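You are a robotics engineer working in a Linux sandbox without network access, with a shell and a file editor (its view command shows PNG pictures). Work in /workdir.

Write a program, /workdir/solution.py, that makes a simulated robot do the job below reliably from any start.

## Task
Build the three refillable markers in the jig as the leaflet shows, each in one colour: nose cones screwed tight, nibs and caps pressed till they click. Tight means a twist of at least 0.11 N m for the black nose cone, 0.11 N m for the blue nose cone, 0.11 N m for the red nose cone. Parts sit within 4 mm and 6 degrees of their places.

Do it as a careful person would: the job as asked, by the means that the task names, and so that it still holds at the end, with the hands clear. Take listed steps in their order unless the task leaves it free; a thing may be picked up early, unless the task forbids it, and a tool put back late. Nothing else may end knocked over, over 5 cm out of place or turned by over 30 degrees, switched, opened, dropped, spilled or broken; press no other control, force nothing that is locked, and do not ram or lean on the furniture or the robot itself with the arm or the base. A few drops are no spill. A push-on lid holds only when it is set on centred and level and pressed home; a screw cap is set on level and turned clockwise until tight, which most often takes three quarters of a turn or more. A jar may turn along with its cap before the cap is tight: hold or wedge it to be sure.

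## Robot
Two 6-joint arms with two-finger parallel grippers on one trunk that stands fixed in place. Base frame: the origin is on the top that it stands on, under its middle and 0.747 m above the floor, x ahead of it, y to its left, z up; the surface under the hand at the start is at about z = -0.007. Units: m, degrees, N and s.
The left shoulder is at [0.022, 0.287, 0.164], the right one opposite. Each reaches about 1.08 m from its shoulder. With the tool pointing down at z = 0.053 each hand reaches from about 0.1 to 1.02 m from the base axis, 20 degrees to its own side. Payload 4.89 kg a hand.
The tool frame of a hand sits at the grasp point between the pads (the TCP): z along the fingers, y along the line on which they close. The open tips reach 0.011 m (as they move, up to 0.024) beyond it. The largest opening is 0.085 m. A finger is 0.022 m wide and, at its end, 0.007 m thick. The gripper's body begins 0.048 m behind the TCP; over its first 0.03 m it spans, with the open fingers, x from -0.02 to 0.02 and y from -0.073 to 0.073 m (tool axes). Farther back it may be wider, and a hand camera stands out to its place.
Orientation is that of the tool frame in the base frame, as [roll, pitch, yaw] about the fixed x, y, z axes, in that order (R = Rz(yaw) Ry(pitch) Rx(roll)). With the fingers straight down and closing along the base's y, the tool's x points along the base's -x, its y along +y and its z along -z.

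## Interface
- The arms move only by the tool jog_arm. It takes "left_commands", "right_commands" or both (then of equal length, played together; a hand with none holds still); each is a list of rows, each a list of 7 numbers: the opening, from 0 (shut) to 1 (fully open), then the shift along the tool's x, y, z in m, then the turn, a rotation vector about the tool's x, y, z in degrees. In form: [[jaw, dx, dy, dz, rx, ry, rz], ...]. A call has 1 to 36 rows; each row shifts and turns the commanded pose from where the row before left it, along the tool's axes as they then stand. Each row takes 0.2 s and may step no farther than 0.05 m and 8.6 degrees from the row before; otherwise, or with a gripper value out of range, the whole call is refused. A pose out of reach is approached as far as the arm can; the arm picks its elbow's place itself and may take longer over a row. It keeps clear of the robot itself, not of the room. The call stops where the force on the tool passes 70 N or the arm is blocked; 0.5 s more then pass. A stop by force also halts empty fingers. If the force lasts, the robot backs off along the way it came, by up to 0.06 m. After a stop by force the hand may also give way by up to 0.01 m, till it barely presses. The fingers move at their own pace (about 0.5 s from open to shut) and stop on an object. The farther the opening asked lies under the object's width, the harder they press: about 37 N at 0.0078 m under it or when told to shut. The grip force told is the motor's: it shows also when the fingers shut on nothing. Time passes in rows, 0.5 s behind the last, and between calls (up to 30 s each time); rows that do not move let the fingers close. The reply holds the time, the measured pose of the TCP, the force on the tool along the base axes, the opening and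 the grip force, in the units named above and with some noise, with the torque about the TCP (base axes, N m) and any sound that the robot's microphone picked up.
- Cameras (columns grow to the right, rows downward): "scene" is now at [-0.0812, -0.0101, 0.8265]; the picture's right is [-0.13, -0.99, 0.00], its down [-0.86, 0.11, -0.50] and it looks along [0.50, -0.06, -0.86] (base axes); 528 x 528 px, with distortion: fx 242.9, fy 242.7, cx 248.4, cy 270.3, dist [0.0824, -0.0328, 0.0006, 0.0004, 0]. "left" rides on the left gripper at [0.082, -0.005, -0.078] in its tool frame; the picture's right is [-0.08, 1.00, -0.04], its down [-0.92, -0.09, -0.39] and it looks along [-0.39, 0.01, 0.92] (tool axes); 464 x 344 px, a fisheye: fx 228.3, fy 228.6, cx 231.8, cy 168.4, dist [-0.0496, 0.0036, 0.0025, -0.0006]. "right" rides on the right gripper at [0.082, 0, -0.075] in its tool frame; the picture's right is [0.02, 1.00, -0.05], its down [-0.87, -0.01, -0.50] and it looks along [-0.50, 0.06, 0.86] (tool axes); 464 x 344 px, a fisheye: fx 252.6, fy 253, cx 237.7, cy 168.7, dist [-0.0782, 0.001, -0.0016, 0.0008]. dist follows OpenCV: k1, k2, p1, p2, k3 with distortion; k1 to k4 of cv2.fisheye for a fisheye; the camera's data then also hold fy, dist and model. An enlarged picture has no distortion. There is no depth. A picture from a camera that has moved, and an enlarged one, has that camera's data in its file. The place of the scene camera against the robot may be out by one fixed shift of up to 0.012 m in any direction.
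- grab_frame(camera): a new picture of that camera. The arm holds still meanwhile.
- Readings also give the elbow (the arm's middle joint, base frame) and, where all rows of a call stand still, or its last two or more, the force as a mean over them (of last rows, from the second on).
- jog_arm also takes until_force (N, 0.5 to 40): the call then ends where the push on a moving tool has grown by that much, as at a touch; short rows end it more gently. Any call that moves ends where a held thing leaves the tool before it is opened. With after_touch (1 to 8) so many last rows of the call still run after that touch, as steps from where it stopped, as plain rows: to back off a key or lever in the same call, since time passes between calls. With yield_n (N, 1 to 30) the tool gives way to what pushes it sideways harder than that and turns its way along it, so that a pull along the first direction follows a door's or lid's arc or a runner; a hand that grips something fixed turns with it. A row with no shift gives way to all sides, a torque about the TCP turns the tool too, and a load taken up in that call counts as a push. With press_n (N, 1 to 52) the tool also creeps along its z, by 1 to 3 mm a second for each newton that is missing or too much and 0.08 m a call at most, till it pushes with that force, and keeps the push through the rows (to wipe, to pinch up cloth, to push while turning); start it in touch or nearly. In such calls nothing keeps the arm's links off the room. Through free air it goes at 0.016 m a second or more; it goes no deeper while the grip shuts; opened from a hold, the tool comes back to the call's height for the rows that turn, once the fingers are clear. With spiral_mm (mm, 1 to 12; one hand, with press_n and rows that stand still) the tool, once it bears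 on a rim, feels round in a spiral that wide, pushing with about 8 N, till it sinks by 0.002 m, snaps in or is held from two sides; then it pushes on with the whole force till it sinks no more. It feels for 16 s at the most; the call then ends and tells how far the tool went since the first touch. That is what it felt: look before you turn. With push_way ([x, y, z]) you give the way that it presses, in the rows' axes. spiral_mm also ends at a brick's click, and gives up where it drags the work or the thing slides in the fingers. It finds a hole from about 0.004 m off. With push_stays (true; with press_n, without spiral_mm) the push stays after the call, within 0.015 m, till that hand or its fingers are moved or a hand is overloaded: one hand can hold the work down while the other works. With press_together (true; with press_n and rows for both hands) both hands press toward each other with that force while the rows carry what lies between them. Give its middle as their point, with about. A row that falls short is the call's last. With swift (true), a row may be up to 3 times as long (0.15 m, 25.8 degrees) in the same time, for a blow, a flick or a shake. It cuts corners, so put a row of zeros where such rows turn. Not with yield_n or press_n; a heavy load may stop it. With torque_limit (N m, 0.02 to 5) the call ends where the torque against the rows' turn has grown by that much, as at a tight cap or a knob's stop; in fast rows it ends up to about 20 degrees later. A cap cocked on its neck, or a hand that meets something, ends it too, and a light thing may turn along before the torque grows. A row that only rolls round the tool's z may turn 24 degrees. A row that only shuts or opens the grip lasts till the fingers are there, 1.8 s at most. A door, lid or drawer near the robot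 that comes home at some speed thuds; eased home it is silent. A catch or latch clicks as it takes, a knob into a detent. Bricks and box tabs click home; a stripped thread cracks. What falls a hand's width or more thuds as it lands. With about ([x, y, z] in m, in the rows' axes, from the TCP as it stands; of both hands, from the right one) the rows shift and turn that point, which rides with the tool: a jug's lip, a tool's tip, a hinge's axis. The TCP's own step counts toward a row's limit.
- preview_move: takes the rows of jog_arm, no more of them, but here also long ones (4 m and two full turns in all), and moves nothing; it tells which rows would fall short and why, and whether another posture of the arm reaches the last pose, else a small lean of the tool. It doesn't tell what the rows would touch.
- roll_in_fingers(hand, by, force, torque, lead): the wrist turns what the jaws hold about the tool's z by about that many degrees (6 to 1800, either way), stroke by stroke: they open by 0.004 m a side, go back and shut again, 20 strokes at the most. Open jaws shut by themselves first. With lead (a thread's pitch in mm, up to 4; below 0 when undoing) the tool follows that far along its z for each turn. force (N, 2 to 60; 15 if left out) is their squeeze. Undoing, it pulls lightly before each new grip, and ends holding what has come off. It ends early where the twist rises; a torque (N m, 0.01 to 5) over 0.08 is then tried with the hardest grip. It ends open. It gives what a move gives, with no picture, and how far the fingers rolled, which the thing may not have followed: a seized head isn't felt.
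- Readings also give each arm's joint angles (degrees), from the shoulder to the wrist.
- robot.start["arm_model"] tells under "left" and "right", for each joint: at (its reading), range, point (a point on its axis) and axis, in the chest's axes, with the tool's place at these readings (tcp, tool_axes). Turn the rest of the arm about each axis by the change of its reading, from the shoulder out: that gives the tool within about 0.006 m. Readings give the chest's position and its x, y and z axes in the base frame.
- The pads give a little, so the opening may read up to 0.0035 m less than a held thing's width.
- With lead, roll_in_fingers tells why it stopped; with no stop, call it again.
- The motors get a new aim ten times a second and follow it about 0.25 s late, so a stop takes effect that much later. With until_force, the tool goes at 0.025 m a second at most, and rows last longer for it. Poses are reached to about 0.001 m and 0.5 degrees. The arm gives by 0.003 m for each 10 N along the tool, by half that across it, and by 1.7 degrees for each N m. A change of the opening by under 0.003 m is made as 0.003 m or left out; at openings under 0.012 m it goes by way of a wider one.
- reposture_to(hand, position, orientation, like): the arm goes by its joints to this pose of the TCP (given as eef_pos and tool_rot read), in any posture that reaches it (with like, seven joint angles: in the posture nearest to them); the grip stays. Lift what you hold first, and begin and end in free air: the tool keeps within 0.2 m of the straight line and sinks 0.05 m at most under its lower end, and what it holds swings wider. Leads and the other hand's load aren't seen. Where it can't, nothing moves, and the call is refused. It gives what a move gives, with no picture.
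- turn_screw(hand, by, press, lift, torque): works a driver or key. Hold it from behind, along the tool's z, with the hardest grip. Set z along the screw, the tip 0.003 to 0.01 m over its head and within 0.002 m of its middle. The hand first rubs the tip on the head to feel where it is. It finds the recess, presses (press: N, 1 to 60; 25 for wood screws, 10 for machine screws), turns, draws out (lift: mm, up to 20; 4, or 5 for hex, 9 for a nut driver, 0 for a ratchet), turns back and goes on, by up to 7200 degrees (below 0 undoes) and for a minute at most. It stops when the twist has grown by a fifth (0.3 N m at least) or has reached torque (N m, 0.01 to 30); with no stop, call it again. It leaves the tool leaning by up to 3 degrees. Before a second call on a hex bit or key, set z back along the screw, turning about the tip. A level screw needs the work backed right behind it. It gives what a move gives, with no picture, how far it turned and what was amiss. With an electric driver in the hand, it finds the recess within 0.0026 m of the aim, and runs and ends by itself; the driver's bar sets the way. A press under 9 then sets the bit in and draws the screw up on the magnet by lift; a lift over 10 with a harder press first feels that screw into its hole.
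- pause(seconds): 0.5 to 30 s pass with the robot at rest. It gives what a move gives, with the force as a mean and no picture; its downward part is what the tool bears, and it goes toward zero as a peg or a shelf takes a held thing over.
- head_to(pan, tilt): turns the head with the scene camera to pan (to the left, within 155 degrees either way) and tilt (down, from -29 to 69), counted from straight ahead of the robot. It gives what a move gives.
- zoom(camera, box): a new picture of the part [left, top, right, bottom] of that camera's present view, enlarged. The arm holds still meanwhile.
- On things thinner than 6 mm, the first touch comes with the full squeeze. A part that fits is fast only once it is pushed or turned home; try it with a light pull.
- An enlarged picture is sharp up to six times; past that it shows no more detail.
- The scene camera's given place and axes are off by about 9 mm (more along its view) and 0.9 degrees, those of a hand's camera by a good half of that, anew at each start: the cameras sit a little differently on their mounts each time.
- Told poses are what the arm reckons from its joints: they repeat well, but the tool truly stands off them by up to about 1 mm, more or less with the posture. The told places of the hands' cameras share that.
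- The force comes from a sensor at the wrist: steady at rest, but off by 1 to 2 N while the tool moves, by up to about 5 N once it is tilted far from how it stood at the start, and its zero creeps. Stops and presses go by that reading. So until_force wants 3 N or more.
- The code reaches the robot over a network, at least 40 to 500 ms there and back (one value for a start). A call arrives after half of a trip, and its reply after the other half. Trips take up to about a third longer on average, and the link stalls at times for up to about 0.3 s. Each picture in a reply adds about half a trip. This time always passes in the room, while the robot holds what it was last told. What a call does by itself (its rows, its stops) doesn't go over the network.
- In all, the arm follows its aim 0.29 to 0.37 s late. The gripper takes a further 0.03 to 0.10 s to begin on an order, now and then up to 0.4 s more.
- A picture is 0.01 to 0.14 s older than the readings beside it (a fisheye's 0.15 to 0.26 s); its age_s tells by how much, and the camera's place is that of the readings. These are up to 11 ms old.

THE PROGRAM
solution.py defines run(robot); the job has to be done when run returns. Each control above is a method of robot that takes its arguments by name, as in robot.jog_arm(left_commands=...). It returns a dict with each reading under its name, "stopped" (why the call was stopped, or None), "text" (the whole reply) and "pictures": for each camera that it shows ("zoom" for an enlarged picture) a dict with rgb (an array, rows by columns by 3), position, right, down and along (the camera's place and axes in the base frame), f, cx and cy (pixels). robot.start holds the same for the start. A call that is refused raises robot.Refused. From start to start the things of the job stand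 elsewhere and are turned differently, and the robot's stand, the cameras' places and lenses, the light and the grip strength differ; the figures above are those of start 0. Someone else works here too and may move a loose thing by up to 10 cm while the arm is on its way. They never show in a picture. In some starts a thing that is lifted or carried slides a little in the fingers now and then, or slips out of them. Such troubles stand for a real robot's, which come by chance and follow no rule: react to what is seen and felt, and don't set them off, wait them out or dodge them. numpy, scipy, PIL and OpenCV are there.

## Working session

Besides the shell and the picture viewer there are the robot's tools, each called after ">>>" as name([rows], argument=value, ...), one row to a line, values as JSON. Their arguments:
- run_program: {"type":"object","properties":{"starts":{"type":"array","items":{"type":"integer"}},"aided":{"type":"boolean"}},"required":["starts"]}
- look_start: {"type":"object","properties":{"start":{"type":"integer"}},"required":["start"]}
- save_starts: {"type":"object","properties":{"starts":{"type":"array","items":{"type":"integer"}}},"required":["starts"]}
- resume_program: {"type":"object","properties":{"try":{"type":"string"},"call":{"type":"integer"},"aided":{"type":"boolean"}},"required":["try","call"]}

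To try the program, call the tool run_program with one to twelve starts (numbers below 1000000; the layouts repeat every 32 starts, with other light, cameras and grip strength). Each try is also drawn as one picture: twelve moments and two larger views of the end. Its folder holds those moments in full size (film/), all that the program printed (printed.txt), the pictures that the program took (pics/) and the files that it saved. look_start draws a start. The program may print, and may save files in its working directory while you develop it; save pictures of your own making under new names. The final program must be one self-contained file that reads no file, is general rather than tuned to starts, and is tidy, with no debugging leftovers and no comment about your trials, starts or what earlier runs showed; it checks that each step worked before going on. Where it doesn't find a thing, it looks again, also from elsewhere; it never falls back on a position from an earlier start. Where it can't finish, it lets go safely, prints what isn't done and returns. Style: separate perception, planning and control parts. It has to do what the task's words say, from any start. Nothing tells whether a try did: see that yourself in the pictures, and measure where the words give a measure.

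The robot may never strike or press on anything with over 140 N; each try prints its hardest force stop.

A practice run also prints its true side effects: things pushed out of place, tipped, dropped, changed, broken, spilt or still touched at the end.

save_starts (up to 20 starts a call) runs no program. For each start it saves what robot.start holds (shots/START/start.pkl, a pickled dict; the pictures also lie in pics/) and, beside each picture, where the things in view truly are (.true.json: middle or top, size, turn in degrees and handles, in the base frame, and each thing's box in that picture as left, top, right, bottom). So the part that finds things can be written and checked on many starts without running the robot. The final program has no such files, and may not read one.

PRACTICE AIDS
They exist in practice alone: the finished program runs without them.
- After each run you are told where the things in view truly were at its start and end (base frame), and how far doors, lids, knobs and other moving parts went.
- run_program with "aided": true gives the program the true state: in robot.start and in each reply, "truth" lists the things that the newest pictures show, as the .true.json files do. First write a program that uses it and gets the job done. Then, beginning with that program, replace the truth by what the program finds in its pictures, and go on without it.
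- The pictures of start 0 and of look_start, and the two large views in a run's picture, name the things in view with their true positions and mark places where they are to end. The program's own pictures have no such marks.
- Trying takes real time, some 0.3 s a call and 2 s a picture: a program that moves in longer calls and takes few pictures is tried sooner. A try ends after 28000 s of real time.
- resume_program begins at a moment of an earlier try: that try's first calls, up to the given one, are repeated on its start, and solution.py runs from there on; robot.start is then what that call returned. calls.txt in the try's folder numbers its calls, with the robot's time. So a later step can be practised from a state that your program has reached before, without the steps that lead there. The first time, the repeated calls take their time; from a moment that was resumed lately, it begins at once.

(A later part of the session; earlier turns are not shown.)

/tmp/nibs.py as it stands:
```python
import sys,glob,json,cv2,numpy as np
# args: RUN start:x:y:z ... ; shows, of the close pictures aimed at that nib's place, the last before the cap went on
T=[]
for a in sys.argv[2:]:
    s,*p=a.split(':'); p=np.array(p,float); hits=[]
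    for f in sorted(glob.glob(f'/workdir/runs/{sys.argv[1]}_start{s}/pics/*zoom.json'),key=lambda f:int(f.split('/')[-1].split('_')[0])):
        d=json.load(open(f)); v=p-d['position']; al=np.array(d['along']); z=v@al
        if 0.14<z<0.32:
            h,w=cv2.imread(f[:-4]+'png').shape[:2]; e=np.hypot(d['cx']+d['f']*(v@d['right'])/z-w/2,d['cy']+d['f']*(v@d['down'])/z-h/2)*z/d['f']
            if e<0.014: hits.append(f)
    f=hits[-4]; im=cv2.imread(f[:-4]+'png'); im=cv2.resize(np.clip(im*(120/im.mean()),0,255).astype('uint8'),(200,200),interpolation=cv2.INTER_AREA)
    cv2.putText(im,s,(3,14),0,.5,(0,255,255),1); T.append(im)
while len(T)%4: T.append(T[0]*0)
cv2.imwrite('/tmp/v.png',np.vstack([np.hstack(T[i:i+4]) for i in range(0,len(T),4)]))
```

```bash
cd /workdir && cat src/e2_builder.py
```

```text
TOUCH = 4  # newtons that tell a touch
TIGHT = 0.16  # newton metres to which a nose cone is turned: what is asked, with room for the sensor's error
TRIES = 9  # for each part
PECKS = [0 * X, *(0.0012 * direction(heading) for heading in (0, 120, 240, 60, 180, 300))]  # round a hole's middle


class Builder:
    """Builds the markers step by step, and checks each part before it goes on."""

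    def __init__(self, robot):
        self.cell = Cell(robot)
        self.bench, self.scout = self.cell.bench, Scout(self.cell)
        self.troubles = (Trouble, robot.Refused)
        self.done = set()  # the names of the parts that are home and checked

    def build(self):
        for attempt in range(3):
            self.cell.whim = attempt
            if self.bench.unseen:
                self.attempt("the first look round", self.scout.survey)
        if self.bench.unseen:
            raise Trouble("the work cannot be made out")
        colours = list(self.bench.jig.colours)
        for kind in STEPS:
            for attempt in range(TRIES):
                self.cell.whim = min(attempt, 3)
                missing = [colour for colour in colours if f"{colour} {kind}" not in self.done]
                if missing and attempt in (2, 6):
                    self.attempt("a new look round", self.scout.survey)
                for colour in missing:
                    self.attempt(f"{colour} {kind}", self.add, kind, colour)
            colours = [colour for colour in colours if f"{colour} {kind}" in self.done]

    def attempt(self, what, action, *arguments):
        try:
            action(*arguments)
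        except self.troubles as trouble:
            print(f"{what}: {trouble}")
        self.bench.cloth_give = 0.0

    def finish(self):
        """Takes the hands clear of the work, and tells what is left to do."""
        for arm in sorted(self.cell.arms.values(), key=self.cell.parked):
            try:
                self.cell.park(arm)
            except self.troubles:
                arm.rise(0.1)
        missing = [f"{colour} {kind}" for kind in STEPS for colour in COLOURS if f"{colour} {kind}" not in self.done]
        print("Not done: " + ", ".join(missing) if missing else "All three markers are built.")

    def add(self, kind, colour):
        """Brings a part to its marker unless it is there already, drives it home, and checks it."""
        heights, clicked = self.bench.heights[colour], False
        if not (kind in heights and self.is_on(kind, colour)):
            clicked = self.bring(kind, colour)
        part = self.bench.marker(colour)[-1]
        if kind == "cone":
            self.screw(part)
        elif heights[kind] > 2.5 and not clicked:
            self.press(part)
        heights[kind] = STEPS[kind].seat
        if not self.is_on(kind, colour):
            raise Trouble("it is not on its marker")
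        self.done.add(part.name)

    def is_on(self, kind, colour):
        """Whether the last part of a marker is really there; if not, it counts as lost."""
        if self.scout.see_marker(colour):
            return True
        self.scout.lose(f"{colour} {kind}", self.bench.jig.floor(colour))
        del self.bench.heights[colour][kind]
        return False

    def best_plan(self, part, planner, *more):
        """The better of both arms' plans for a part: (cost, arm, grasp)."""
        best = (np.inf, None, None)
        for arm in self.cell.arms.values():
            parked = self.cell.parked(arm)
            start = arm.model.posture(pose(part.centre + UP * 0.1, tool_axes(0)))[0] if parked else arm.posture
            grasp = planner(self.cell.space(arm, [part.name]), self.bench, part, start, *more)
            if grasp and grasp.cost + 0.7 * parked < best[0]:
                best = (grasp.cost + 0.7 * parked, arm, grasp)
        return best

    def choose(self, part, bearable):
        """An arm and a grasp to build a part in or, where that costs more than is bearable, to move it first."""
        for give in (0, 0.008, 0.016, 0.06):
            self.bench.cloth_give = give
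            best = self.best_plan(part, plan_building)
            if best[0] > bearable:
                moving = self.best_plan(part, plan_moving, lambda laid: self.best_plan(laid, plan_building)[0])
                best = min(best, moving, key=lambda plan: plan[0])
            if best[0] < np.inf or gap_to(self.bench.cloths, part.surface()) >= 0.05:
                break
        return best[1:]

    def bring(self, kind, colour):
        """Puts a loose part on its marker; tells whether it has clicked home already."""
        for moves in range(3):
            part, pictures = self.scout.find(kind, colour)
            arm, grasp = self.choose(part, 3.5 + 2 * moves)
            if grasp is None:
                self.make_room(part)
                continue
            clicked = self.carry(arm, grasp, part, pictures)
            if grasp.lay_at is None:
                return clicked
        raise Trouble("the fingers cannot get at it")

    def make_room(self, part):
        """Moves the nearest other part away from one that the fingers cannot get at."""
        gap = lambda other: gap_to(other.solids(), part.surface())
        others = [other for other in self.bench.loose.values() if other.name != part.name and gap(other) < 0.03]
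        for other in sorted(others, key=gap):
            other, pictures = self.scout.find(other.kind, other.colour)
            _, arm, grasp = self.best_plan(other, plan_moving, lambda laid: 0)
            if grasp is not None:
                return self.carry(arm, grasp, other, pictures)
        raise Trouble("the fingers cannot get at it")

    def carry(self, arm, grasp, part, pictures):
        """Takes a part to where the grasp is meant for. If that fails, it goes back to where it was."""
        grasp = self.reach(arm, grasp, part, pictures)
        try:
            self.lift(arm, grasp, self.bench.loose[part.name])
            if grasp.lay_at is None:
                return self.insert(arm)
            return self.lay_down(arm, grasp.lay_at, grasp.opening)
        finally:
            if arm.held is not None:
                self.take_back(arm, grasp)

    def reach(self, arm, grasp, part, pictures):
        """Sets the open fingers round a part; returns the grasp as the last look has corrected it."""
        self.cell.go(arm, hovering(grasp.tool, HOVER), grasp.opening)
        motion = self.scout.confirm(arm, part, pictures)
        self.bench.loose[part.name], tool = part.moved(motion), motion @ grasp.tool
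        arm.settle(hovering(tool, HOVER - 0.005))
        arm.lower(HOVER - 0.005, TOUCH, 0.0025, way_up(tool))
        if arm.tool[2, 3] > tool[2, 3] + 0.002:
            self.cell.failed += (tool,)
            arm.withdraw(HOVER)
            raise Trouble("the fingers met something on their way down")
        arm.settle(shifted(tool, UP * max(arm.tool[2, 3] - tool[2, 3] - 0.0007, 0)))
        return replace(grasp, tool=tool)

    def lift(self, arm, grasp, part):
        """Grips a part, gently if it is a thin cap, and lifts it clear."""
        arm.set_fingers(grasp.width - (0.005 if part.kind == "cap" else 0.012))
        if not arm.squeezes or not -0.005 < arm.width - grasp.width < 0.002:
            self.cell.failed += (grasp.tool,)
            arm.set_fingers(grasp.opening)
            arm.withdraw(HOVER)
            raise Trouble("the fingers did not get it")
        held = part.moved(np.linalg.inv(arm.tool))
        by_ends = abs(held.axis[1]) > 0.7
        arm.held = held.placed(held.centre * [1, 0, 1], held.axis if by_ends else unit(held.axis * [1, 0, 1]))
        del self.bench.loose[part.name]
        arm.rise(HOVER + 0.01 * (part.kind == "cartridge"))

    def let_go(self, arm, opening):
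        """Opens the fingers and takes them up past the part; returns the part as it was left."""
        part, arm.held = arm.held.moved(arm.tool), None
        arm.set_fingers(opening)
        lowest = apply(arm.tool, hand_balls(round(opening * 1000))[0][:, :3])[:, 2].min()
        arm.withdraw(part.surface()[:, 2].max() + 0.012 - lowest)
        return part

    def lay_down(self, arm, tool, opening):
        rise = HOVER + 0.01 * (arm.held.kind == "cartridge")
        self.cell.go(arm, shifted(tool, UP * rise))
        for aside in PECKS:
            arm.settle(shifted(tool, UP * rise + aside))
            arm.lower(rise + 0.001, TOUCH)
            if arm.tool[2, 3] < tool[2, 3] + 0.008:
                break
        part = self.let_go(arm, opening)
        self.bench.loose[part.name] = part

    def take_back(self, arm, grasp):
        """Lays the held part down where it came from, or failing that right below; notes it as lost if it fell."""
        try:
            if arm.squeezes:
                self.lay_down(arm, grasp.tool, grasp.opening)
        finally:
            if arm.held is not None and arm.squeezes:
                while arm.tool[2, 3] > self.bench.board.table and not arm.lower(0.07, TOUCH):
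                    continue
                part = self.let_go(arm, grasp.opening)
                self.bench.loose[part.name] = part
            elif arm.held is not None:
                part, arm.held = arm.held.moved(arm.tool), None
                self.scout.lose(part.name, part.centre)
                heights = self.bench.heights[part.colour]
                is_next = part.kind == list(STEPS)[len(heights)]
                if is_next and norm((part.foot - self.bench.jig.floor(part.colour))[:2]) < 0.015:
                    heights[part.kind] = STEPS[part.kind].rest  # it may have fallen into its place

    def line_up(self, arm):
        """Takes the held part to just above its marker, after a look at both; returns the tool's pose at the entry."""
        cell, bench, held = self.cell, self.bench, arm.held
        cost, entry = plan_setting(cell.space(arm), bench, held, arm.posture)
        _, points, hiders = self.scout.landmarks(held.colour)
        tools, costs = waiting_poses(entry)
        start = arm.model.posture(entry)
        _, tool = plan_view(cell.space(arm), arm.camera.mount, start, tools, costs, points, hiders, 0.004)
        if cost == np.inf or tool is None:
            raise Trouble("there is no room at the marker")
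        cell.go(arm, tool)
        aside = self.scout.see_target(arm, held.colour)
        self.scout.see_held(arm)
        target = bench.in_marker(held.kind, held.colour, STEPS[held.kind].entry)
        entry = shifted(brought_to(entry, arm.held, target), aside)
        cell.go(arm, shifted(entry, UP * 0.012))
        return entry

    def insert(self, arm):
        """Puts the held part in or on its marker, as far as it goes in the fingers; tells whether it clicked home."""
        kind, colour, step = arm.held.kind, arm.held.colour, STEPS[arm.held.kind]
        opening, clicks = 2 * arm.held.radius + 0.01, arm.clicks

        def above(height):
            return arm.held.moved(arm.tool).foot[2] - self.bench.in_marker(kind, colour, height).foot[2]

        for aside in PECKS[:4]:
            entry = shifted(self.line_up(arm), aside)
            arm.settle(shifted(entry, UP * 0.005))
            lowest = entry[2, 3] - free_depth(replace(self.cell.space(arm), opening=opening), entry, above(step.seat))
            for force, pace in ((TOUCH, 0.0015), (2 * TOUCH, 0.001)):
                if above(step.caught) > 0:
                    arm.lower(min(above(step.caught) + 0.004, arm.tool[2, 3] - lowest), force, pace)
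            if above(step.caught) > 0:
                arm.bear_down(10, 5, spiral_mm=4)
            if above(step.caught) <= 0:
                break
            arm.rise(0.015 - above(step.entry))
        else:
            raise Trouble("it did not go in")
        arm.lower(arm.tool[2, 3] - lowest, 16 if kind in ("cartridge", "nib") else TOUCH, 0.001)
        clicked = arm.clicks > clicks and above(step.seat) < 0.002
        self.bench.heights[colour][kind] = self.bench.height_of(arm.held.moved(arm.tool))
        self.let_go(arm, opening)
        return clicked

    def press(self, part):
        """Presses a part home with the shut finger tips, no harder than it takes."""
        arm, tool = self.plan_over(part, part.top[2] + tip_reach(0), np.arange(-150, 151, 15), False)
        tool = shifted(tool, tool[:3, 1] * 0.0035 * (part.kind == "nib"))
        self.cell.go(arm, shifted(tool, UP * 0.015), 0.0)
        arm.settle(shifted(tool, UP * 0.008))
        home = self.bench.in_marker(part.kind, part.colour, STEPS[part.kind].seat).top[2] + tip_reach(0)
        free_force, clicks = arm.force, arm.clicks
        for force in (22, 38, 52):
            if force <= 40:
                arm.lower(arm.tool[2, 3] - home + force * GIVE + 0.003, force, 0.001)
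            else:
                arm.bear_down(force, 10)
            arm.unload(free_force)
            seated = abs(arm.tool[2, 3] - home) < 0.002
            if arm.clicks > clicks or seated and force > {"barrel": 0, "cartridge": 30}.get(part.kind, np.inf):
                break
        self.bench.heights[part.colour][part.kind] += (arm.tool[2, 3] - tool[2, 3]) * 1000 / part.scale
        arm.rise(0.02)
        if arm.clicks == clicks and not seated:
            raise Trouble("it did not go home")

    def plan_over(self, part, height, rolls, all_rolls):
        """The arm and the pose, with one of the wrist's rolls, to point the fingers down at a part in the jig."""
        for arm in self.scout.arms_for(part.top):
            tools = arm.model.solve([(*part.top[:2], height, 0, 0, roll) for roll in rolls])[0]
            costs = ease(replace(self.cell.space(arm, [part.name]), opening=0.03), tools, arm.posture, 0.03, 0.003)
            if (costs.max() if all_rolls else costs.min()) < np.inf:
                return arm, tools[0 if all_rolls else costs.argmin()]
        raise Trouble("there is no room over the marker")

    def screw(self, cone):
        """Turns a nose cone by its neck till it is tight. Pressing down wedges the barrel against the jig's floor."""
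        shoulder, neck = cone.profile[5]
        grip_height = lambda part: part.at(shoulder)[2] + tip_reach(2 * neck) + 0.001
        home = grip_height(self.bench.in_marker("cone", cone.colour, STEPS["cone"].seat))
        arm, tool = self.plan_over(cone, grip_height(cone), np.arange(160, -161, -20), True)
        opening, snug, tight = 2 * neck + 0.012, False, False
        self.cell.go(arm, shifted(tool, UP * 0.025), opening)
        arm.settle(shifted(tool, UP * 0.02))
        free_force = arm.force
        arm.lower(0.02, TOUCH)
        try:
            for stroke in range(12):
                arm.settle(tool)
                arm.set_fingers(0)
                if not abs(arm.width - 2 * neck) < 0.004:
                    raise Trouble("the fingers did not get its neck")
                slowly = snug or stroke >= 5
                force, degrees, limit = (35 if stroke < 7 else 50, 4, TIGHT) if slowly else (15, 20, 0.06)
                arm.bear_down(force, 5)
                rows = [(0, 0, 0, 0, 0, degrees)] * min(320 // degrees, ROWS_PER_CALL)
                stopped = "torque" in arm.jog(rows, press_n=force, torque_limit=limit)
                snug, tight = snug or stopped, slowly and stopped
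                arm.unload(free_force)
                tool[2, 3] = arm.tool[2, 3]
                if tight:
                    break
                arm.set_fingers(opening)
                back = arm.posture[5] - 160
                count = int(abs(back) / 20) + 1
                arm.jog([(0, 0, -0.002, 0, 0, 0)] + [(0, 0, 0, 0, 0, back / count)] * count + [STILL] * 2)
        finally:
            self.bench.heights[cone.colour]["cone"] += (tool[2, 3] - grip_height(cone)) * 1000 / cone.scale
            arm.unload(free_force)
            arm.set_fingers(opening)
            arm.rise(0.03)
        if not tight or tool[2, 3] > home + 0.003:
            raise Trouble("it did not screw down tight")


def run(robot):
    builder = Builder(robot)
    try:
        builder.build()
    except builder.troubles as trouble:
        print(f"Giving up: {trouble}")
    builder.finish()
```

```bash
cd /workdir && export OMP_NUM_THREADS=1 && timeout 300 python3 /tmp/nibs.py 045 105:.344:.022:.137 108:.358:.147:.131 114:.379:.004:.136 114:.369:-.07:.136 123:.329:.016:.136 123:.328:-.061:.136
```

```text
(no output)
```

View /tmp/v.png

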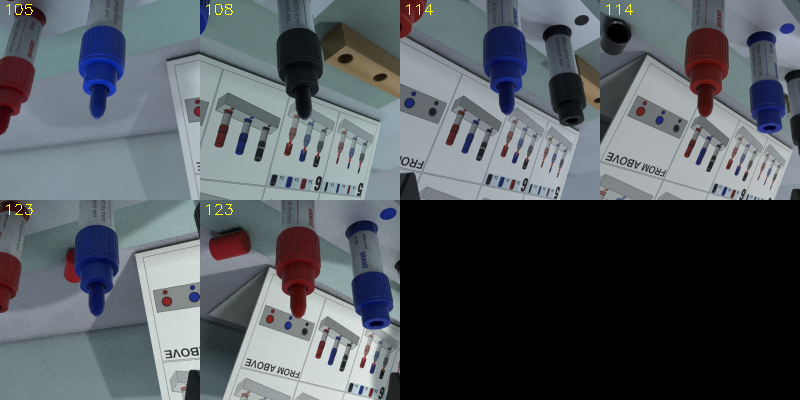

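```bash
cd /workdir && cat runs/045_start113/printed.txt; ls runs/045_start113; wc -l runs/045_start113/calls.txt; cat dev/seg.sh; for s in 108 116; do echo == $s; cat runs/045_start$s/printed.txt; done; for s in 126 127; do echo == $s; cat runs/044_start$s/printed.txt; done
```

```text
blue cap: stopped in row 8 (right hand): the held thing left the tool; the commanded pose is now the measured one
blue cap: stopped in row 15 (right hand): the held thing left the tool; the commanded pose is now the measured one
blue cap: the blue cap is nowhere to be seen
blue cap: the blue cap is nowhere to be seen
blue cap: the blue cap is nowhere to be seen
blue cap: the blue cap is nowhere to be seen
blue cap: the blue cap is nowhere to be seen
blue cap: the blue cap is nowhere to be seen
blue cap: the blue cap is nowhere to be seen
Not done: blue cap
calls.txt
film
film.png
pics
printed.txt
solution.py
1193 runs/045_start113/calls.txt
#!/bin/bash
# seg.sh RUN START FROM TO [grep -v pattern]
sed -E 's/ +/ /g; s/stopped in row ([0-9]+) \((left|right) hand\): /STOP\1 /; s/the force on the tool changed.*/force/; s/the torque grew.*/torque/; s/(until_|_limit|press_n)//g' /workdir/runs/$1_start$2/log.txt | awk -v a=$3 -v b=$4 '{n=substr($2,2)+0; if(n>=a && n<=b) {$1=""; print}}' | grep -Ev "${5:-xxxx}" | tr -d "'," | sed -E 's/([ \[-])0\./\1./g; s/ cpu[0-9.]+//' | cut -c1-${W:-200}
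== 108
blue cap: stopped in row 1 (right hand): the held thing left the tool; the commanded pose is now the measured one
All three markers are built.
== 116
red nib: the red nib is no longer where it was
red nib: stopped in row 4 (right hand): the held thing left the tool; the commanded pose is now the measured one
All three markers are built.
== 126
red cap: stopped in row 15 (right hand): the held thing left the tool; the commanded pose is now the measured one
All three markers are built.
== 127
black nib: the fingers did not get it
All three markers are built.
```

```bash
cd /workdir && cat src/d_control.py src/e1_scout.py
```

```text
# ======================================================================================
# Control
# ======================================================================================

ROWS_PER_CALL = 36
STILL = (0, 0, 0, 0, 0, 0)
GIVE = 0.00033  # metres that the arm gives for each newton


class Camera:
    """A camera with its place on its carrier (`mount`) and the correction found for that (`fix`)."""

    def __init__(self, robot, name, data, carrier):
        self.robot, self.name, self.data = robot, name, data
        self.told_mount = np.linalg.inv(carrier) @ frame_of(data)
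        self.fix = np.eye(4)

    @property
    def mount(self):
        return self.fix @ self.told_mount

    def enlarge(self, carrier, point, radius, blockers):
        """A picture of what lies within a radius of a point."""
        p = apply(np.linalg.inv(carrier @ self.mount), point)
        off = np.arctan2(norm(p[:2]), p[2])
        off = off if self.data["model"] == "fisheye" else np.tan(min(off, 1.3))
        middle = np.array([self.data["cx"], self.data["cy"]]) + self.data["f"] * off * unit(p[:2])
        size = np.array(self.data["rgb"].shape[1::-1])
        half = np.clip(self.data["f"] * np.arctan(radius / norm(p)), size[0] / 12, size[1] / 2 - 1)
        middle = np.clip(middle, half, size - half)
        corners = [int(v) for v in np.r_[middle - half, middle + half]]
        data = self.robot.zoom(camera=self.name, box=corners)["pictures"]["zoom"]
        rgb = cv2.GaussianBlur(data["rgb"].astype(np.float32), (0, 0), 0.7)
        picture = Picture(rgb, frame_of(data), data["f"], np.array([data["cx"], data["cy"]]), point, carrier, blockers)
        return picture.corrected(self.fix)


class Arm:
    """Moves one arm and its fingers. `readings` is shared with the other arm and kept up to date."""

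    def __init__(self, robot, hand, readings):
        self.robot, self.hand, self.readings = robot, hand, readings
        self.model = ArmModel(readings["arm_model"][hand], np.array(readings["chest position"]))
        self.camera = Camera(robot, hand, readings["pictures"][hand], self.tool)
        self.opening = min(self.width, FULL_OPENING)  # as asked of the fingers
        self.held = None  # the part in the fingers, in the tool frame
        self.clicks = 0  # heard while this arm moved

    @property
    def tool(self):
        axes = Rotation.from_euler("xyz", self.readings[f"{self.hand}_tool_rot"], degrees=True).as_matrix()
        return pose(self.readings[f"{self.hand}_eef_pos"], axes)

    @property
    def width(self):
        return self.readings[f"{self.hand}_gripper_width"]

    @property
    def force(self):
        return np.array(self.readings[f"{self.hand}_ft_force"])

    @property
    def posture(self):
        return self.model.posture(self.tool)[0]

    @property
    def squeezes(self):
        """Whether there is something between the fingers that stops them."""
        return self.width > self.opening + 0.001 and self.readings[f"{self.hand}_finger_force"] > 5

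    def solids(self, tool=None):
        tool = self.tool if tool is None else tool
        return self.model.link_solids(tool) + hand_solids(tool, min(self.width, FULL_OPENING))

    def jog(self, steps, **options):
        """Plays steps (shift and turn along the tool's axes); tells why they ended early, as the options ask."""
        rows = [[float(v) for v in (self.opening / FULL_OPENING, *step)] for step in steps]
        for first in range(0, len(rows), ROWS_PER_CALL):
            reply = self.robot.jog_arm(**{f"{self.hand}_commands": rows[first:first + ROWS_PER_CALL]}, **options)
            self.readings.update(reply)
            self.clicks += any(sound in str(reply.get("heard")) for sound in ("snap", "click"))
            stopped = reply["stopped"]
            if stopped and (not options or "left the tool" in stopped or "its limit" in stopped):
                raise Trouble(stopped)
            if stopped:
                return stopped
        return ""

    def follow(self, tools, share=1):
        moves = [np.linalg.inv(a) @ b for a, b in zip([self.tool, *tools], tools)]
        self.jog([share * np.r_[m[:3, 3], Rotation.from_matrix(m[:3, :3]).as_rotvec(degrees=True)] for m in moves])

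    def travel(self, route):
        """Follows a route of postures as fast as the rows allow, easing into its end."""
        postures = [route[0]]
        for a, b in zip(route, route[1:]):
            fine = self.model.solve(np.linspace(a, b, 41))[0]
            turned = Rotation.from_matrix(fine[:-1, :3, :3].transpose(0, 2, 1) @ fine[1:, :3, :3]).magnitude()
            count = int(np.ceil(max(norm((b - a)[:3]) / 0.035, 40 * np.degrees(turned.max()) / 7.5) - 1e-6))
            postures += list(np.linspace(a, b, count + 1)[1:]) + [b] * (count > 0)
        last = postures[max(len(postures) - 3, 0)]
        postures = postures[1:-2] + [last + share * (route[-1] - last) for share in (0.75, 1, 1, 1)]
        self.follow(list(self.model.solve(np.array(postures))[0]))

    def settle(self, tool):
        """Goes to a pose close by, and takes out the error with which it is reached; small steps overshoot."""
        for _ in range(3):
            shift, degrees = distance_between(self.tool, tool)
            if shift > 0.0006 or degrees > 0.6:
                self.follow([tool, tool], 1 if shift > 0.0018 or degrees > 1.5 else 0.6)

    def rise(self, height, step=0.01, up=UP, **options):
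        count = int(np.clip(np.ceil(abs(height) / step), 1, ROWS_PER_CALL))
        return self.jog([(*up @ self.tool[:3, :3] * height / count, 0, 0, 0)] * count, **options)

    def lower(self, depth, force, step=0.002, up=UP):
        """Goes down in a straight line; tells whether it met that force on the way."""
        return depth > 0 and bool(self.rise(-depth, step, up, until_force=force))

    def withdraw(self, height):
        """Takes the open fingers up past what is between them."""
        up = way_up(self.tool)
        self.rise(height / max(up[2], 0.7), up=up)

    def bear_down(self, force, rows, **options):
        return self.jog([STILL] * rows, press_n=force, push_way=[-float(v) for v in self.tool[2, :3]], **options)

    def unload(self, free_force):
        """Rises just so far that the tool no longer presses; `free_force` is what it read in free air."""
        for _ in range(4):
            push = self.force[2] - free_force[2]
            if push > 2.5:
                self.jog([(*self.tool[2, :3] * push * GIVE, 0, 0, 0), STILL])

    def set_fingers(self, opening):
        self.opening = float(np.clip(opening, 0, FULL_OPENING))
        self.jog([STILL, STILL])


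class Cell:
    """Both arms at the bench. One works at a time; the other waits at its side."""
    PARKS = {"left": pose((0.24, 0.78, 0.4), tool_axes(50)), "right": pose((0.36, -0.47, 0.5), tool_axes(-20))}

    def __init__(self, robot):
        readings = dict(robot.start)
        self.robot = robot
        self.arms = {hand: Arm(robot, hand, readings) for hand in HANDS}
        self.bench = Bench([arm.model for arm in self.arms.values()])
        self.whim, self.failed = 0.0, ()  # as in Space

    def parked(self, arm):
        return distance_between(arm.tool, self.PARKS[arm.hand])[0] < 0.02

    def space(self, arm, without=(), other_parked=True):
        other = self.arms[OTHER[arm.hand]]
        solids = [replace(solid, skin=solid.skin + (0.013 - 0.002 * self.whim if solid.name == "arm" else 0.04))
                  for solid in other.solids(self.PARKS[other.hand] if other_parked else None)]
        return Space(arm.model, self.bench.solids(without) + solids, min(arm.width, FULL_OPENING), arm.held,
                     self.whim, self.failed)

    def _move(self, arm, tool, opening):
        space = self.space(arm, other_parked=False)
        route = find_route(replace(space, opening=max(space.opening, opening)), arm.tool, tool)
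        if route is None and opening < space.opening and arm.held is None:
            arm.set_fingers(opening)
            space = self.space(arm, other_parked=False)
        if route is not None:
            arm.opening = opening
        route = route or find_route(space, arm.tool, tool)
        if route is None:
            raise Trouble(f"no free way for the {arm.hand} arm")
        arm.travel(route)
        shift, degrees = distance_between(arm.tool, tool)
        if shift > 0.015 or degrees > 5:
            raise Trouble(f"the {arm.hand} hand did not get to its place")
        if arm.opening != opening:
            arm.set_fingers(opening)

    def park(self, arm):
        if not self.parked(arm):
            self._move(arm, self.PARKS[arm.hand], FULL_OPENING)

    def go(self, arm, tool, opening=None):
        """Takes the tool to a pose, clear of everything known; empty fingers go to the opening on the way."""
        self.park(self.arms[OTHER[arm.hand]])
        self._move(arm, tool, arm.opening if opening is None else opening)

    def clear_the_view(self):
        for arm in self.arms.values():
            arm.rise(max(0.4 - arm.tool[2, 3], 0), 0.03)
        for arm in self.arms.values():
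            self.park(arm)

    def blockers(self):
        return [solid for arm in self.arms.values() for solid in arm.solids() if solid.name != "camera"]

    def picture(self, arm, point, radius):
        return arm.camera.enlarge(arm.tool, point, radius, self.blockers())


# ======================================================================================
# The job
# ======================================================================================

# Views of the jig that tell how a hand's camera sits: heading (inward), tilt and distance.
CALIBRATION_VIEWS = [(20, 0, 0.33), (-60, 15, 0.17), (-30, -20, 0.2), (60, 25, 0.17), (90, -20, 0.2),
                     (0, 30, 0.17), (140, 0, 0.2), (30, 0, 0.24)]
# Strips across the board (its y in millimetres) in which parts are looked for first, and the strips beside them.
STRIPS = {"right": (-130, -370), "left": (90, 290)}
OUTER_STRIPS = (-580, 520)


class Scout:
    """Takes the cameras to where they are needed, and keeps the bench up to date."""

    def __init__(self, cell):
        self.cell, self.bench = cell, cell.bench
        self.last_seen = {}  # where each lost part was, by name
        self.dead_ends = []  # guesses that a closer look did not bear out

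    def arms_for(self, point):
        """Both arms, first the one that is nearer to the point or at work already."""
        return sorted(self.cell.arms.values(),
                      key=lambda arm: norm(point - arm.model.base) + 0.3 * self.cell.parked(arm))

    def take_view(self, arms, points, views, hiders=(), prefer=None):
        """Takes a camera to the best of the views (cost, heading, tilt, distance) of the points; returns its arm.

        `prefer` gives a further cost for each direction from the points to the camera.
        """
        middle, best = points.mean(0), (np.inf, None, None)
        for arm in arms:
            mount = arm.camera.mount
            tools = np.array([view_pose(mount, middle, *view[1:], 25 if view[3] < 0.3 else 15) for view in views])
            costs = np.array([view[0] for view in views], float) + 0.8 * (arm is not arms[0])
            if prefer is not None:
                costs += prefer(unit((tools @ mount)[:, :3, 3] - middle))
            cost, tool = plan_view(self.cell.space(arm), mount, arm.posture, tools, costs, points, list(hiders))
            best = min(best, (cost, arm, tool), key=lambda view: view[0])
            if best[0] < 1.5:
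                break
        cost, arm, tool = best
        if arm is None:
            raise Trouble("no camera gets to see the place")
        self.cell.go(arm, tool, FULL_OPENING)
        return arm

    def look_closely(self, points, radius, hiders, prefer):
        views = [(4 * (distance - 0.17), heading, tilt, distance) for heading in range(0, 360, 20)
                 for tilt in (35, 20, 5, -15) for distance in (0.17, 0.22, 0.29)]
        arm = self.take_view(self.arms_for(points.mean(0)), points, views, hiders + self.bench.cloths, prefer)
        return self.cell.picture(arm, points.mean(0), radius)

    def look_over(self, point, arms=None):
        """Two pictures from high above that show a strip of the table, from front to back."""
        views = [(3 * abs(np.cos(np.radians(heading))) + abs(tilt) / 30, heading, tilt, 0.45)
                 for heading in range(0, 360, 15) for tilt in (0, -15, 15, -30)]
        arm = self.take_view(arms or self.arms_for(point), point[None], views)
        return [self.cell.picture(arm, point + side * arm.tool[:3, 1], 0.17) for side in (-0.125, 0.125)]

    def set_jig(self, jig):
        self.bench.jig, self.bench.board = jig, Board(jig.frame, jig.scale)

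    def find_jig(self):
        """Finds the jig roughly, with the head's camera or else a hand's, and the leaflet that stands behind it."""
        cell, still = self.cell, np.eye(4)
        cell.robot.head_to(pan=-8, tilt=60)
        head = Camera(cell.robot, "scene", cell.robot.grab_frame(camera="scene")["pictures"]["scene"], still)
        aims = np.array([(0.35, -0.03, 0.04), (0.35, -0.18, 0.04), (0.35, 0.12, 0.04), (0.5, -0.03, 0.04)])
        pictures = itertools.chain((head.enlarge(still, aim, radius, []) for radius in (0.24, 0.17) for aim in aims),
                                   (picture for aim in aims for picture in self.look_over(aim)))
        dots = next(filter(None, (find_dots(picture, Jig.HEIGHT) for picture in pictures)), None)
        if dots is None:
            raise Trouble("the jig is nowhere to be seen")
        self.set_jig(Jig.under([dot.foot for dot in dots], [dot.colour for dot in dots]))
        board = self.bench.board
        self.bench.leaflet = [board.box("leaflet", (130, -110, 0), (400, 520, 300))]
        if self.bench.unseen:
            self.bench.unseen.append(board.box("unseen", (40, 181, 0), (58, 329, 115)))
        return [head.enlarge(still, aim, radius, cell.blockers()) for aim, radius in
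                ((dots[1].foot, 0.17), (board.point(130, 220, 100), 0.33))]

    def calibrate_hand(self, arm, doubt):
        """Looks at the jig from several sides, which tells both how the camera sits and where the jig is."""
        camera, rough, sightings = arm.camera, self.bench.jig, []
        for heading, tilt, distance in CALIBRATION_VIEWS:
            heading *= 1 if arm.hand == "right" else -1
            views = [(abs(off) / 30 + 2 * (1 - share) + 20 * more, heading + off, tilt * share, distance + more)
                     for off in range(-30, 31, 15) for share in (1, 0.5, 0) for more in (0, 0.04)]
            middle = self.bench.jig.dots[1].foot
            try:
                self.take_view([arm], middle[None], views)
            except Trouble:
                continue
            picture = self.cell.picture(arm, middle, 0.115)
            dots = find_dots(picture, middle[2])
            if dots:
                sightings.append(sighting(picture, dots, camera.fix))
                camera.fix, jig = calibrate(sightings, rough, doubt, camera.told_mount[:3, 3])
                self.set_jig(jig)
            if len(sightings) == 5:
                return
        if len(sightings) < 3:
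            raise Trouble(f"the {arm.hand} hand's camera does not see the jig")

    def place_leaflet(self, of_jig, of_leaflet):
        dots = find_dots(of_jig, self.bench.jig.dots[1].foot[2])
        if dots:
            fix = calibrate([sighting(of_jig, dots, np.eye(4))], self.bench.jig, 1e-5, of_jig.place)[0]
            of_leaflet = of_leaflet.corrected(fix)
        frame = find_leaflet(of_leaflet, self.bench.board)
        if frame is not None:
            self.bench.leaflet = [replace(solid, skin=0.002 if dots else 0.015) for solid in leaflet_solids(frame)]

    def jig_is_in_place(self):
        dots = self.bench.jig.dots
        points, hiders = np.vstack([dot.surface() for dot in dots]), self.bench.hiders(dots)
        picture = self.look_closely(points, 0.115, hiders, lambda ways: 3 * (1 - ways[:, 2]))
        fit = fit_outlines(dots, [picture], freedom((0.002, 0.002, 0), 0), 0.003, hiders)
        return fit.match > 0.5 and norm(fit.motion[:3, 3]) < 0.002

    def survey(self):
        """Finds the jig, the leaflet, the duster and as many of the loose parts as show from above."""
        bench, pictures, from_head = self.bench, [], None
        if bench.unseen or not self.jig_is_in_place():
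            self.cell.clear_the_view()
            from_head = self.find_jig()
        for hand, doubt in (("right", 0.02), ("left", 0.001)):
            arm = self.cell.arms[hand]
            if from_head:
                self.calibrate_hand(arm, doubt)
                self.place_leaflet(*from_head)
            for y in STRIPS[hand]:
                pictures += self.look_over(bench.board.point(20, y, 0), [arm])
        bench.cloths, bench.loose, bench.unseen = find_cloths(pictures, bench.board), {}, []
        for kinds in (("barrel", "cartridge"), ("cone", "cap", "nib")):
            for colour in COLOURS:
                leads = self.leads(pictures, [kind for kind in kinds if kind not in bench.heights[colour]], colour)
                bench.loose.update({part.name: part for part in best_set(leads)})

    def leads(self, pictures, kinds, colour, doubted=()):
        """Where the pictures seem to show parts of these kinds: (score, part), best first.

        The places of known parts are left out, but for the doubted ones, which may have been mistaken.
        """
        board, hiders = self.bench.board, self.bench.hiders(doubted)
        ways = [way for kind in kinds for way in racked(kind, colour, board)]
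        found = [assess(way, [picture], resting_freedom(way), hiders, 0.004)
                 for way in ways for picture in pictures if picture.shows(way.centre)]
        found = [(score + 0.3, part) for score, part in found if score > 0.3]
        kinds = [kind for kind in kinds if not any(part.kind == kind and score > 0.75 for score, part in found)]
        found += [lead for picture in pictures if kinds for lead in search(picture, kinds, colour, board, hiders)]
        taken = [part for part in self.bench.parts() if part not in doubted]
        found = [lead for lead in found if not any(overlap(lead[1], part) for part in taken)]
        return sorted(found, key=lambda lead: -lead[0])

    def inspect(self, part):
        """Looks at a loose part from two sides: (the part as it lies, the pictures), or None if it isn't there."""
        board, hiders, pictures = self.bench.board, self.bench.hiders([part]), []

        def prefer(ways):
            costs = 0.5 * (ways[:, 2] < 0.6) + sum(apart(ways, picture.place - part.centre) for picture in pictures)
            end_wanted = part.kind == "cap" and not any(facing(part, picture) > 0.45 for picture in pictures)
            return costs + end_wanted * 6 * np.clip(0.55 - np.abs(ways @ part.axis), 0, 1)

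        for least in (0.25, 0.45 - 0.04 * self.cell.whim):
            points = part.surface()
            upper = points[points[:, 2] > part.centre[2] - 0.003]
            pictures.append(self.look_closely(upper, 0.025 + part.length / 2, hiders, prefer))
            score, part = locate(part, pictures, board, hiders)
            if score < least:
                return None
        twin = {"cone": "cap", "cap": "cone"}.get(part.kind)
        if twin and locate(replace(part, kind=twin), pictures, board, hiders)[0] > score + 0.05:
            return None
        turned = part.kind == "cap" and wrong_way_round(part, max(pictures, key=lambda picture: facing(part, picture)))
        return flipped(part) if turned else part, pictures

    def lose(self, name, place):
        self.bench.loose.pop(name, None)
        self.last_seen[name] = np.r_[place[:2], self.bench.board.frame[2, 3]]

    def find(self, kind, colour):
        """Finds a loose part, where it was or else wherever it has got to: (part, close pictures of it)."""
        bench, name = self.bench, f"{colour} {kind}"
        for guess in self.guesses(kind, colour):
            known = bench.loose
            bench.loose = {name: guess, **{part.name: part for part in known.values() if not overlap(part, guess)}}
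            try:
                found = self.inspect(guess)
            except Trouble:
                found = None
            if found:
                bench.loose[name] = found[0]
                return found
            bench.loose = known
            self.dead_ends.append(guess)
        self.dead_ends = []
        raise Trouble(f"the {name} is nowhere to be seen")

    def guesses(self, kind, colour):
        bench, name = self.bench, f"{colour} {kind}"
        if name in bench.loose:
            known = bench.loose[name]
            self.lose(name, known.centre)
            yield known
        near = self.last_seen.get(name, bench.board.frame[:3, 3])
        strips = [bench.board.point(20, y, 0) for y in (*STRIPS["right"], *STRIPS["left"], *OUTER_STRIPS)]
        strips.sort(key=lambda point: norm(point - near))
        for point in [near, *strips, *(point + off for off in ([-0.14, 0.1, 0], [0.12, -0.06, 0]) for point in strips)]:
            try:
                pictures = self.look_over(point)
            except Trouble:
                continue
            doubted = [part for part in bench.loose.values() if part.colour == colour]
            for score, guess in self.leads(pictures, [kind], colour, doubted):
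                least = 0.65 if any(overlap(guess, part) for part in doubted) else 0.45
                if score > least and not any(end.name == name and overlap(end, guess) for end in self.dead_ends):
                    yield guess

    def confirm(self, arm, part, pictures):
        """A last look at a part from just above it; returns how it lies against what was thought."""
        board, hiders = self.bench.board, self.bench.hiders([part])
        picture = self.cell.picture(arm, part.centre, 0.015 + part.length / 2)
        free = freedom((0.0015, 0.0015, 0.0005), (0.5, 0.5, 2))
        motion = fit_outlines([part], pictures + [picture], free, 0.002, hiders).motion
        if fit_outlines([part.moved(motion)], [picture], free / 10, 0.0005, hiders).match < 0.5 - 0.1 * self.cell.whim:
            raise Trouble(f"the {part.name} is no longer where it was")
        return motion

    def see_held(self, arm):
        """Notes how the part sits in the fingers now, and makes sure that it is the right way round."""
        part, hiders = arm.held.moved(arm.tool), self.bench.hiders()
        picture = self.cell.picture(arm, part.centre, 0.012 + part.length / 2)
        score, seen = fit_held(part, picture, arm.tool, hiders)
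        if not arm.squeezes or score < 0.22 - 0.05 * self.cell.whim:
            raise Trouble("it does not sit well in the fingers")
        if (part.kind == "nib" and fit_held(flipped(part), picture, arm.tool, hiders)[0] > max(score + 0.1, 0.55)
                or part.kind == "cap" and facing(seen, picture) > 0.55 and wrong_way_round(seen, picture)):
            raise Trouble("it is the wrong way round in the fingers")
        arm.held = seen.moved(np.linalg.inv(arm.tool))

    def landmarks(self, colour):
        """What the next part of a marker is lined up with, points on it that should show, and what may hide it."""
        bench = self.bench
        marker, dots = bench.marker(colour), bench.jig.dots
        if not marker:
            return dots, dots[bench.jig.colours.index(colour)].surface() + UP * 0.001, bench.hiders(dots)
        if len(marker) == 1:
            mouth = replace(bench.in_marker("mouth", colour, MOUTH_HEIGHT), colour="black")
            return [mouth], mouth.surface(), bench.hiders(marker)
        points = marker[-1].surface()
        return marker, points[points[:, 2] > marker[-1].top[2] - 0.03], bench.hiders(marker)

    def see_target(self, arm, colour):
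        """Looks past the held part at the place where it is to go; returns how far to the side of the plan that is."""
        parts, points, hiders = self.landmarks(colour)
        picture = self.cell.picture(arm, points.mean(0), 0.045)
        across_view = freedom((0.001, 0.001, 0), 0, axes_about(unit(picture.place - points.mean(0))))
        fit = fit_outlines(parts, [picture], across_view, 0.002, hiders + arm.held.moved(arm.tool).solids())
        return fit.motion[:3, 3] * [1, 1, 0] * (fit.match > 0.45)

    def see_marker(self, colour):
        """Whether the last part of a marker shows on it, from two sides or else two more; notes its lean."""
        bench, pictures = self.bench, []
        (*below, last), points, hiders = self.landmarks(colour)

        def prefer(ways):
            return 3 * np.abs(ways[:, 2] - 0.55) + sum(apart(ways, p.place - points.mean(0)) for p in pictures)

        for _ in range(2):
            for _ in range(2):
                pictures.append(self.look_closely(points, 0.055, hiders, prefer))
            fit = fit_outlines([last], pictures[-2:], freedom(0.0012, 0), 0.003, hiders + solids_of(below))
            if fit.match > 0.6:
                bench.axes[colour] = unit(last.moved(fit.motion).top - bench.jig.floor(colour))
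            if fit.match > 0.36:
                return True
        return False
```

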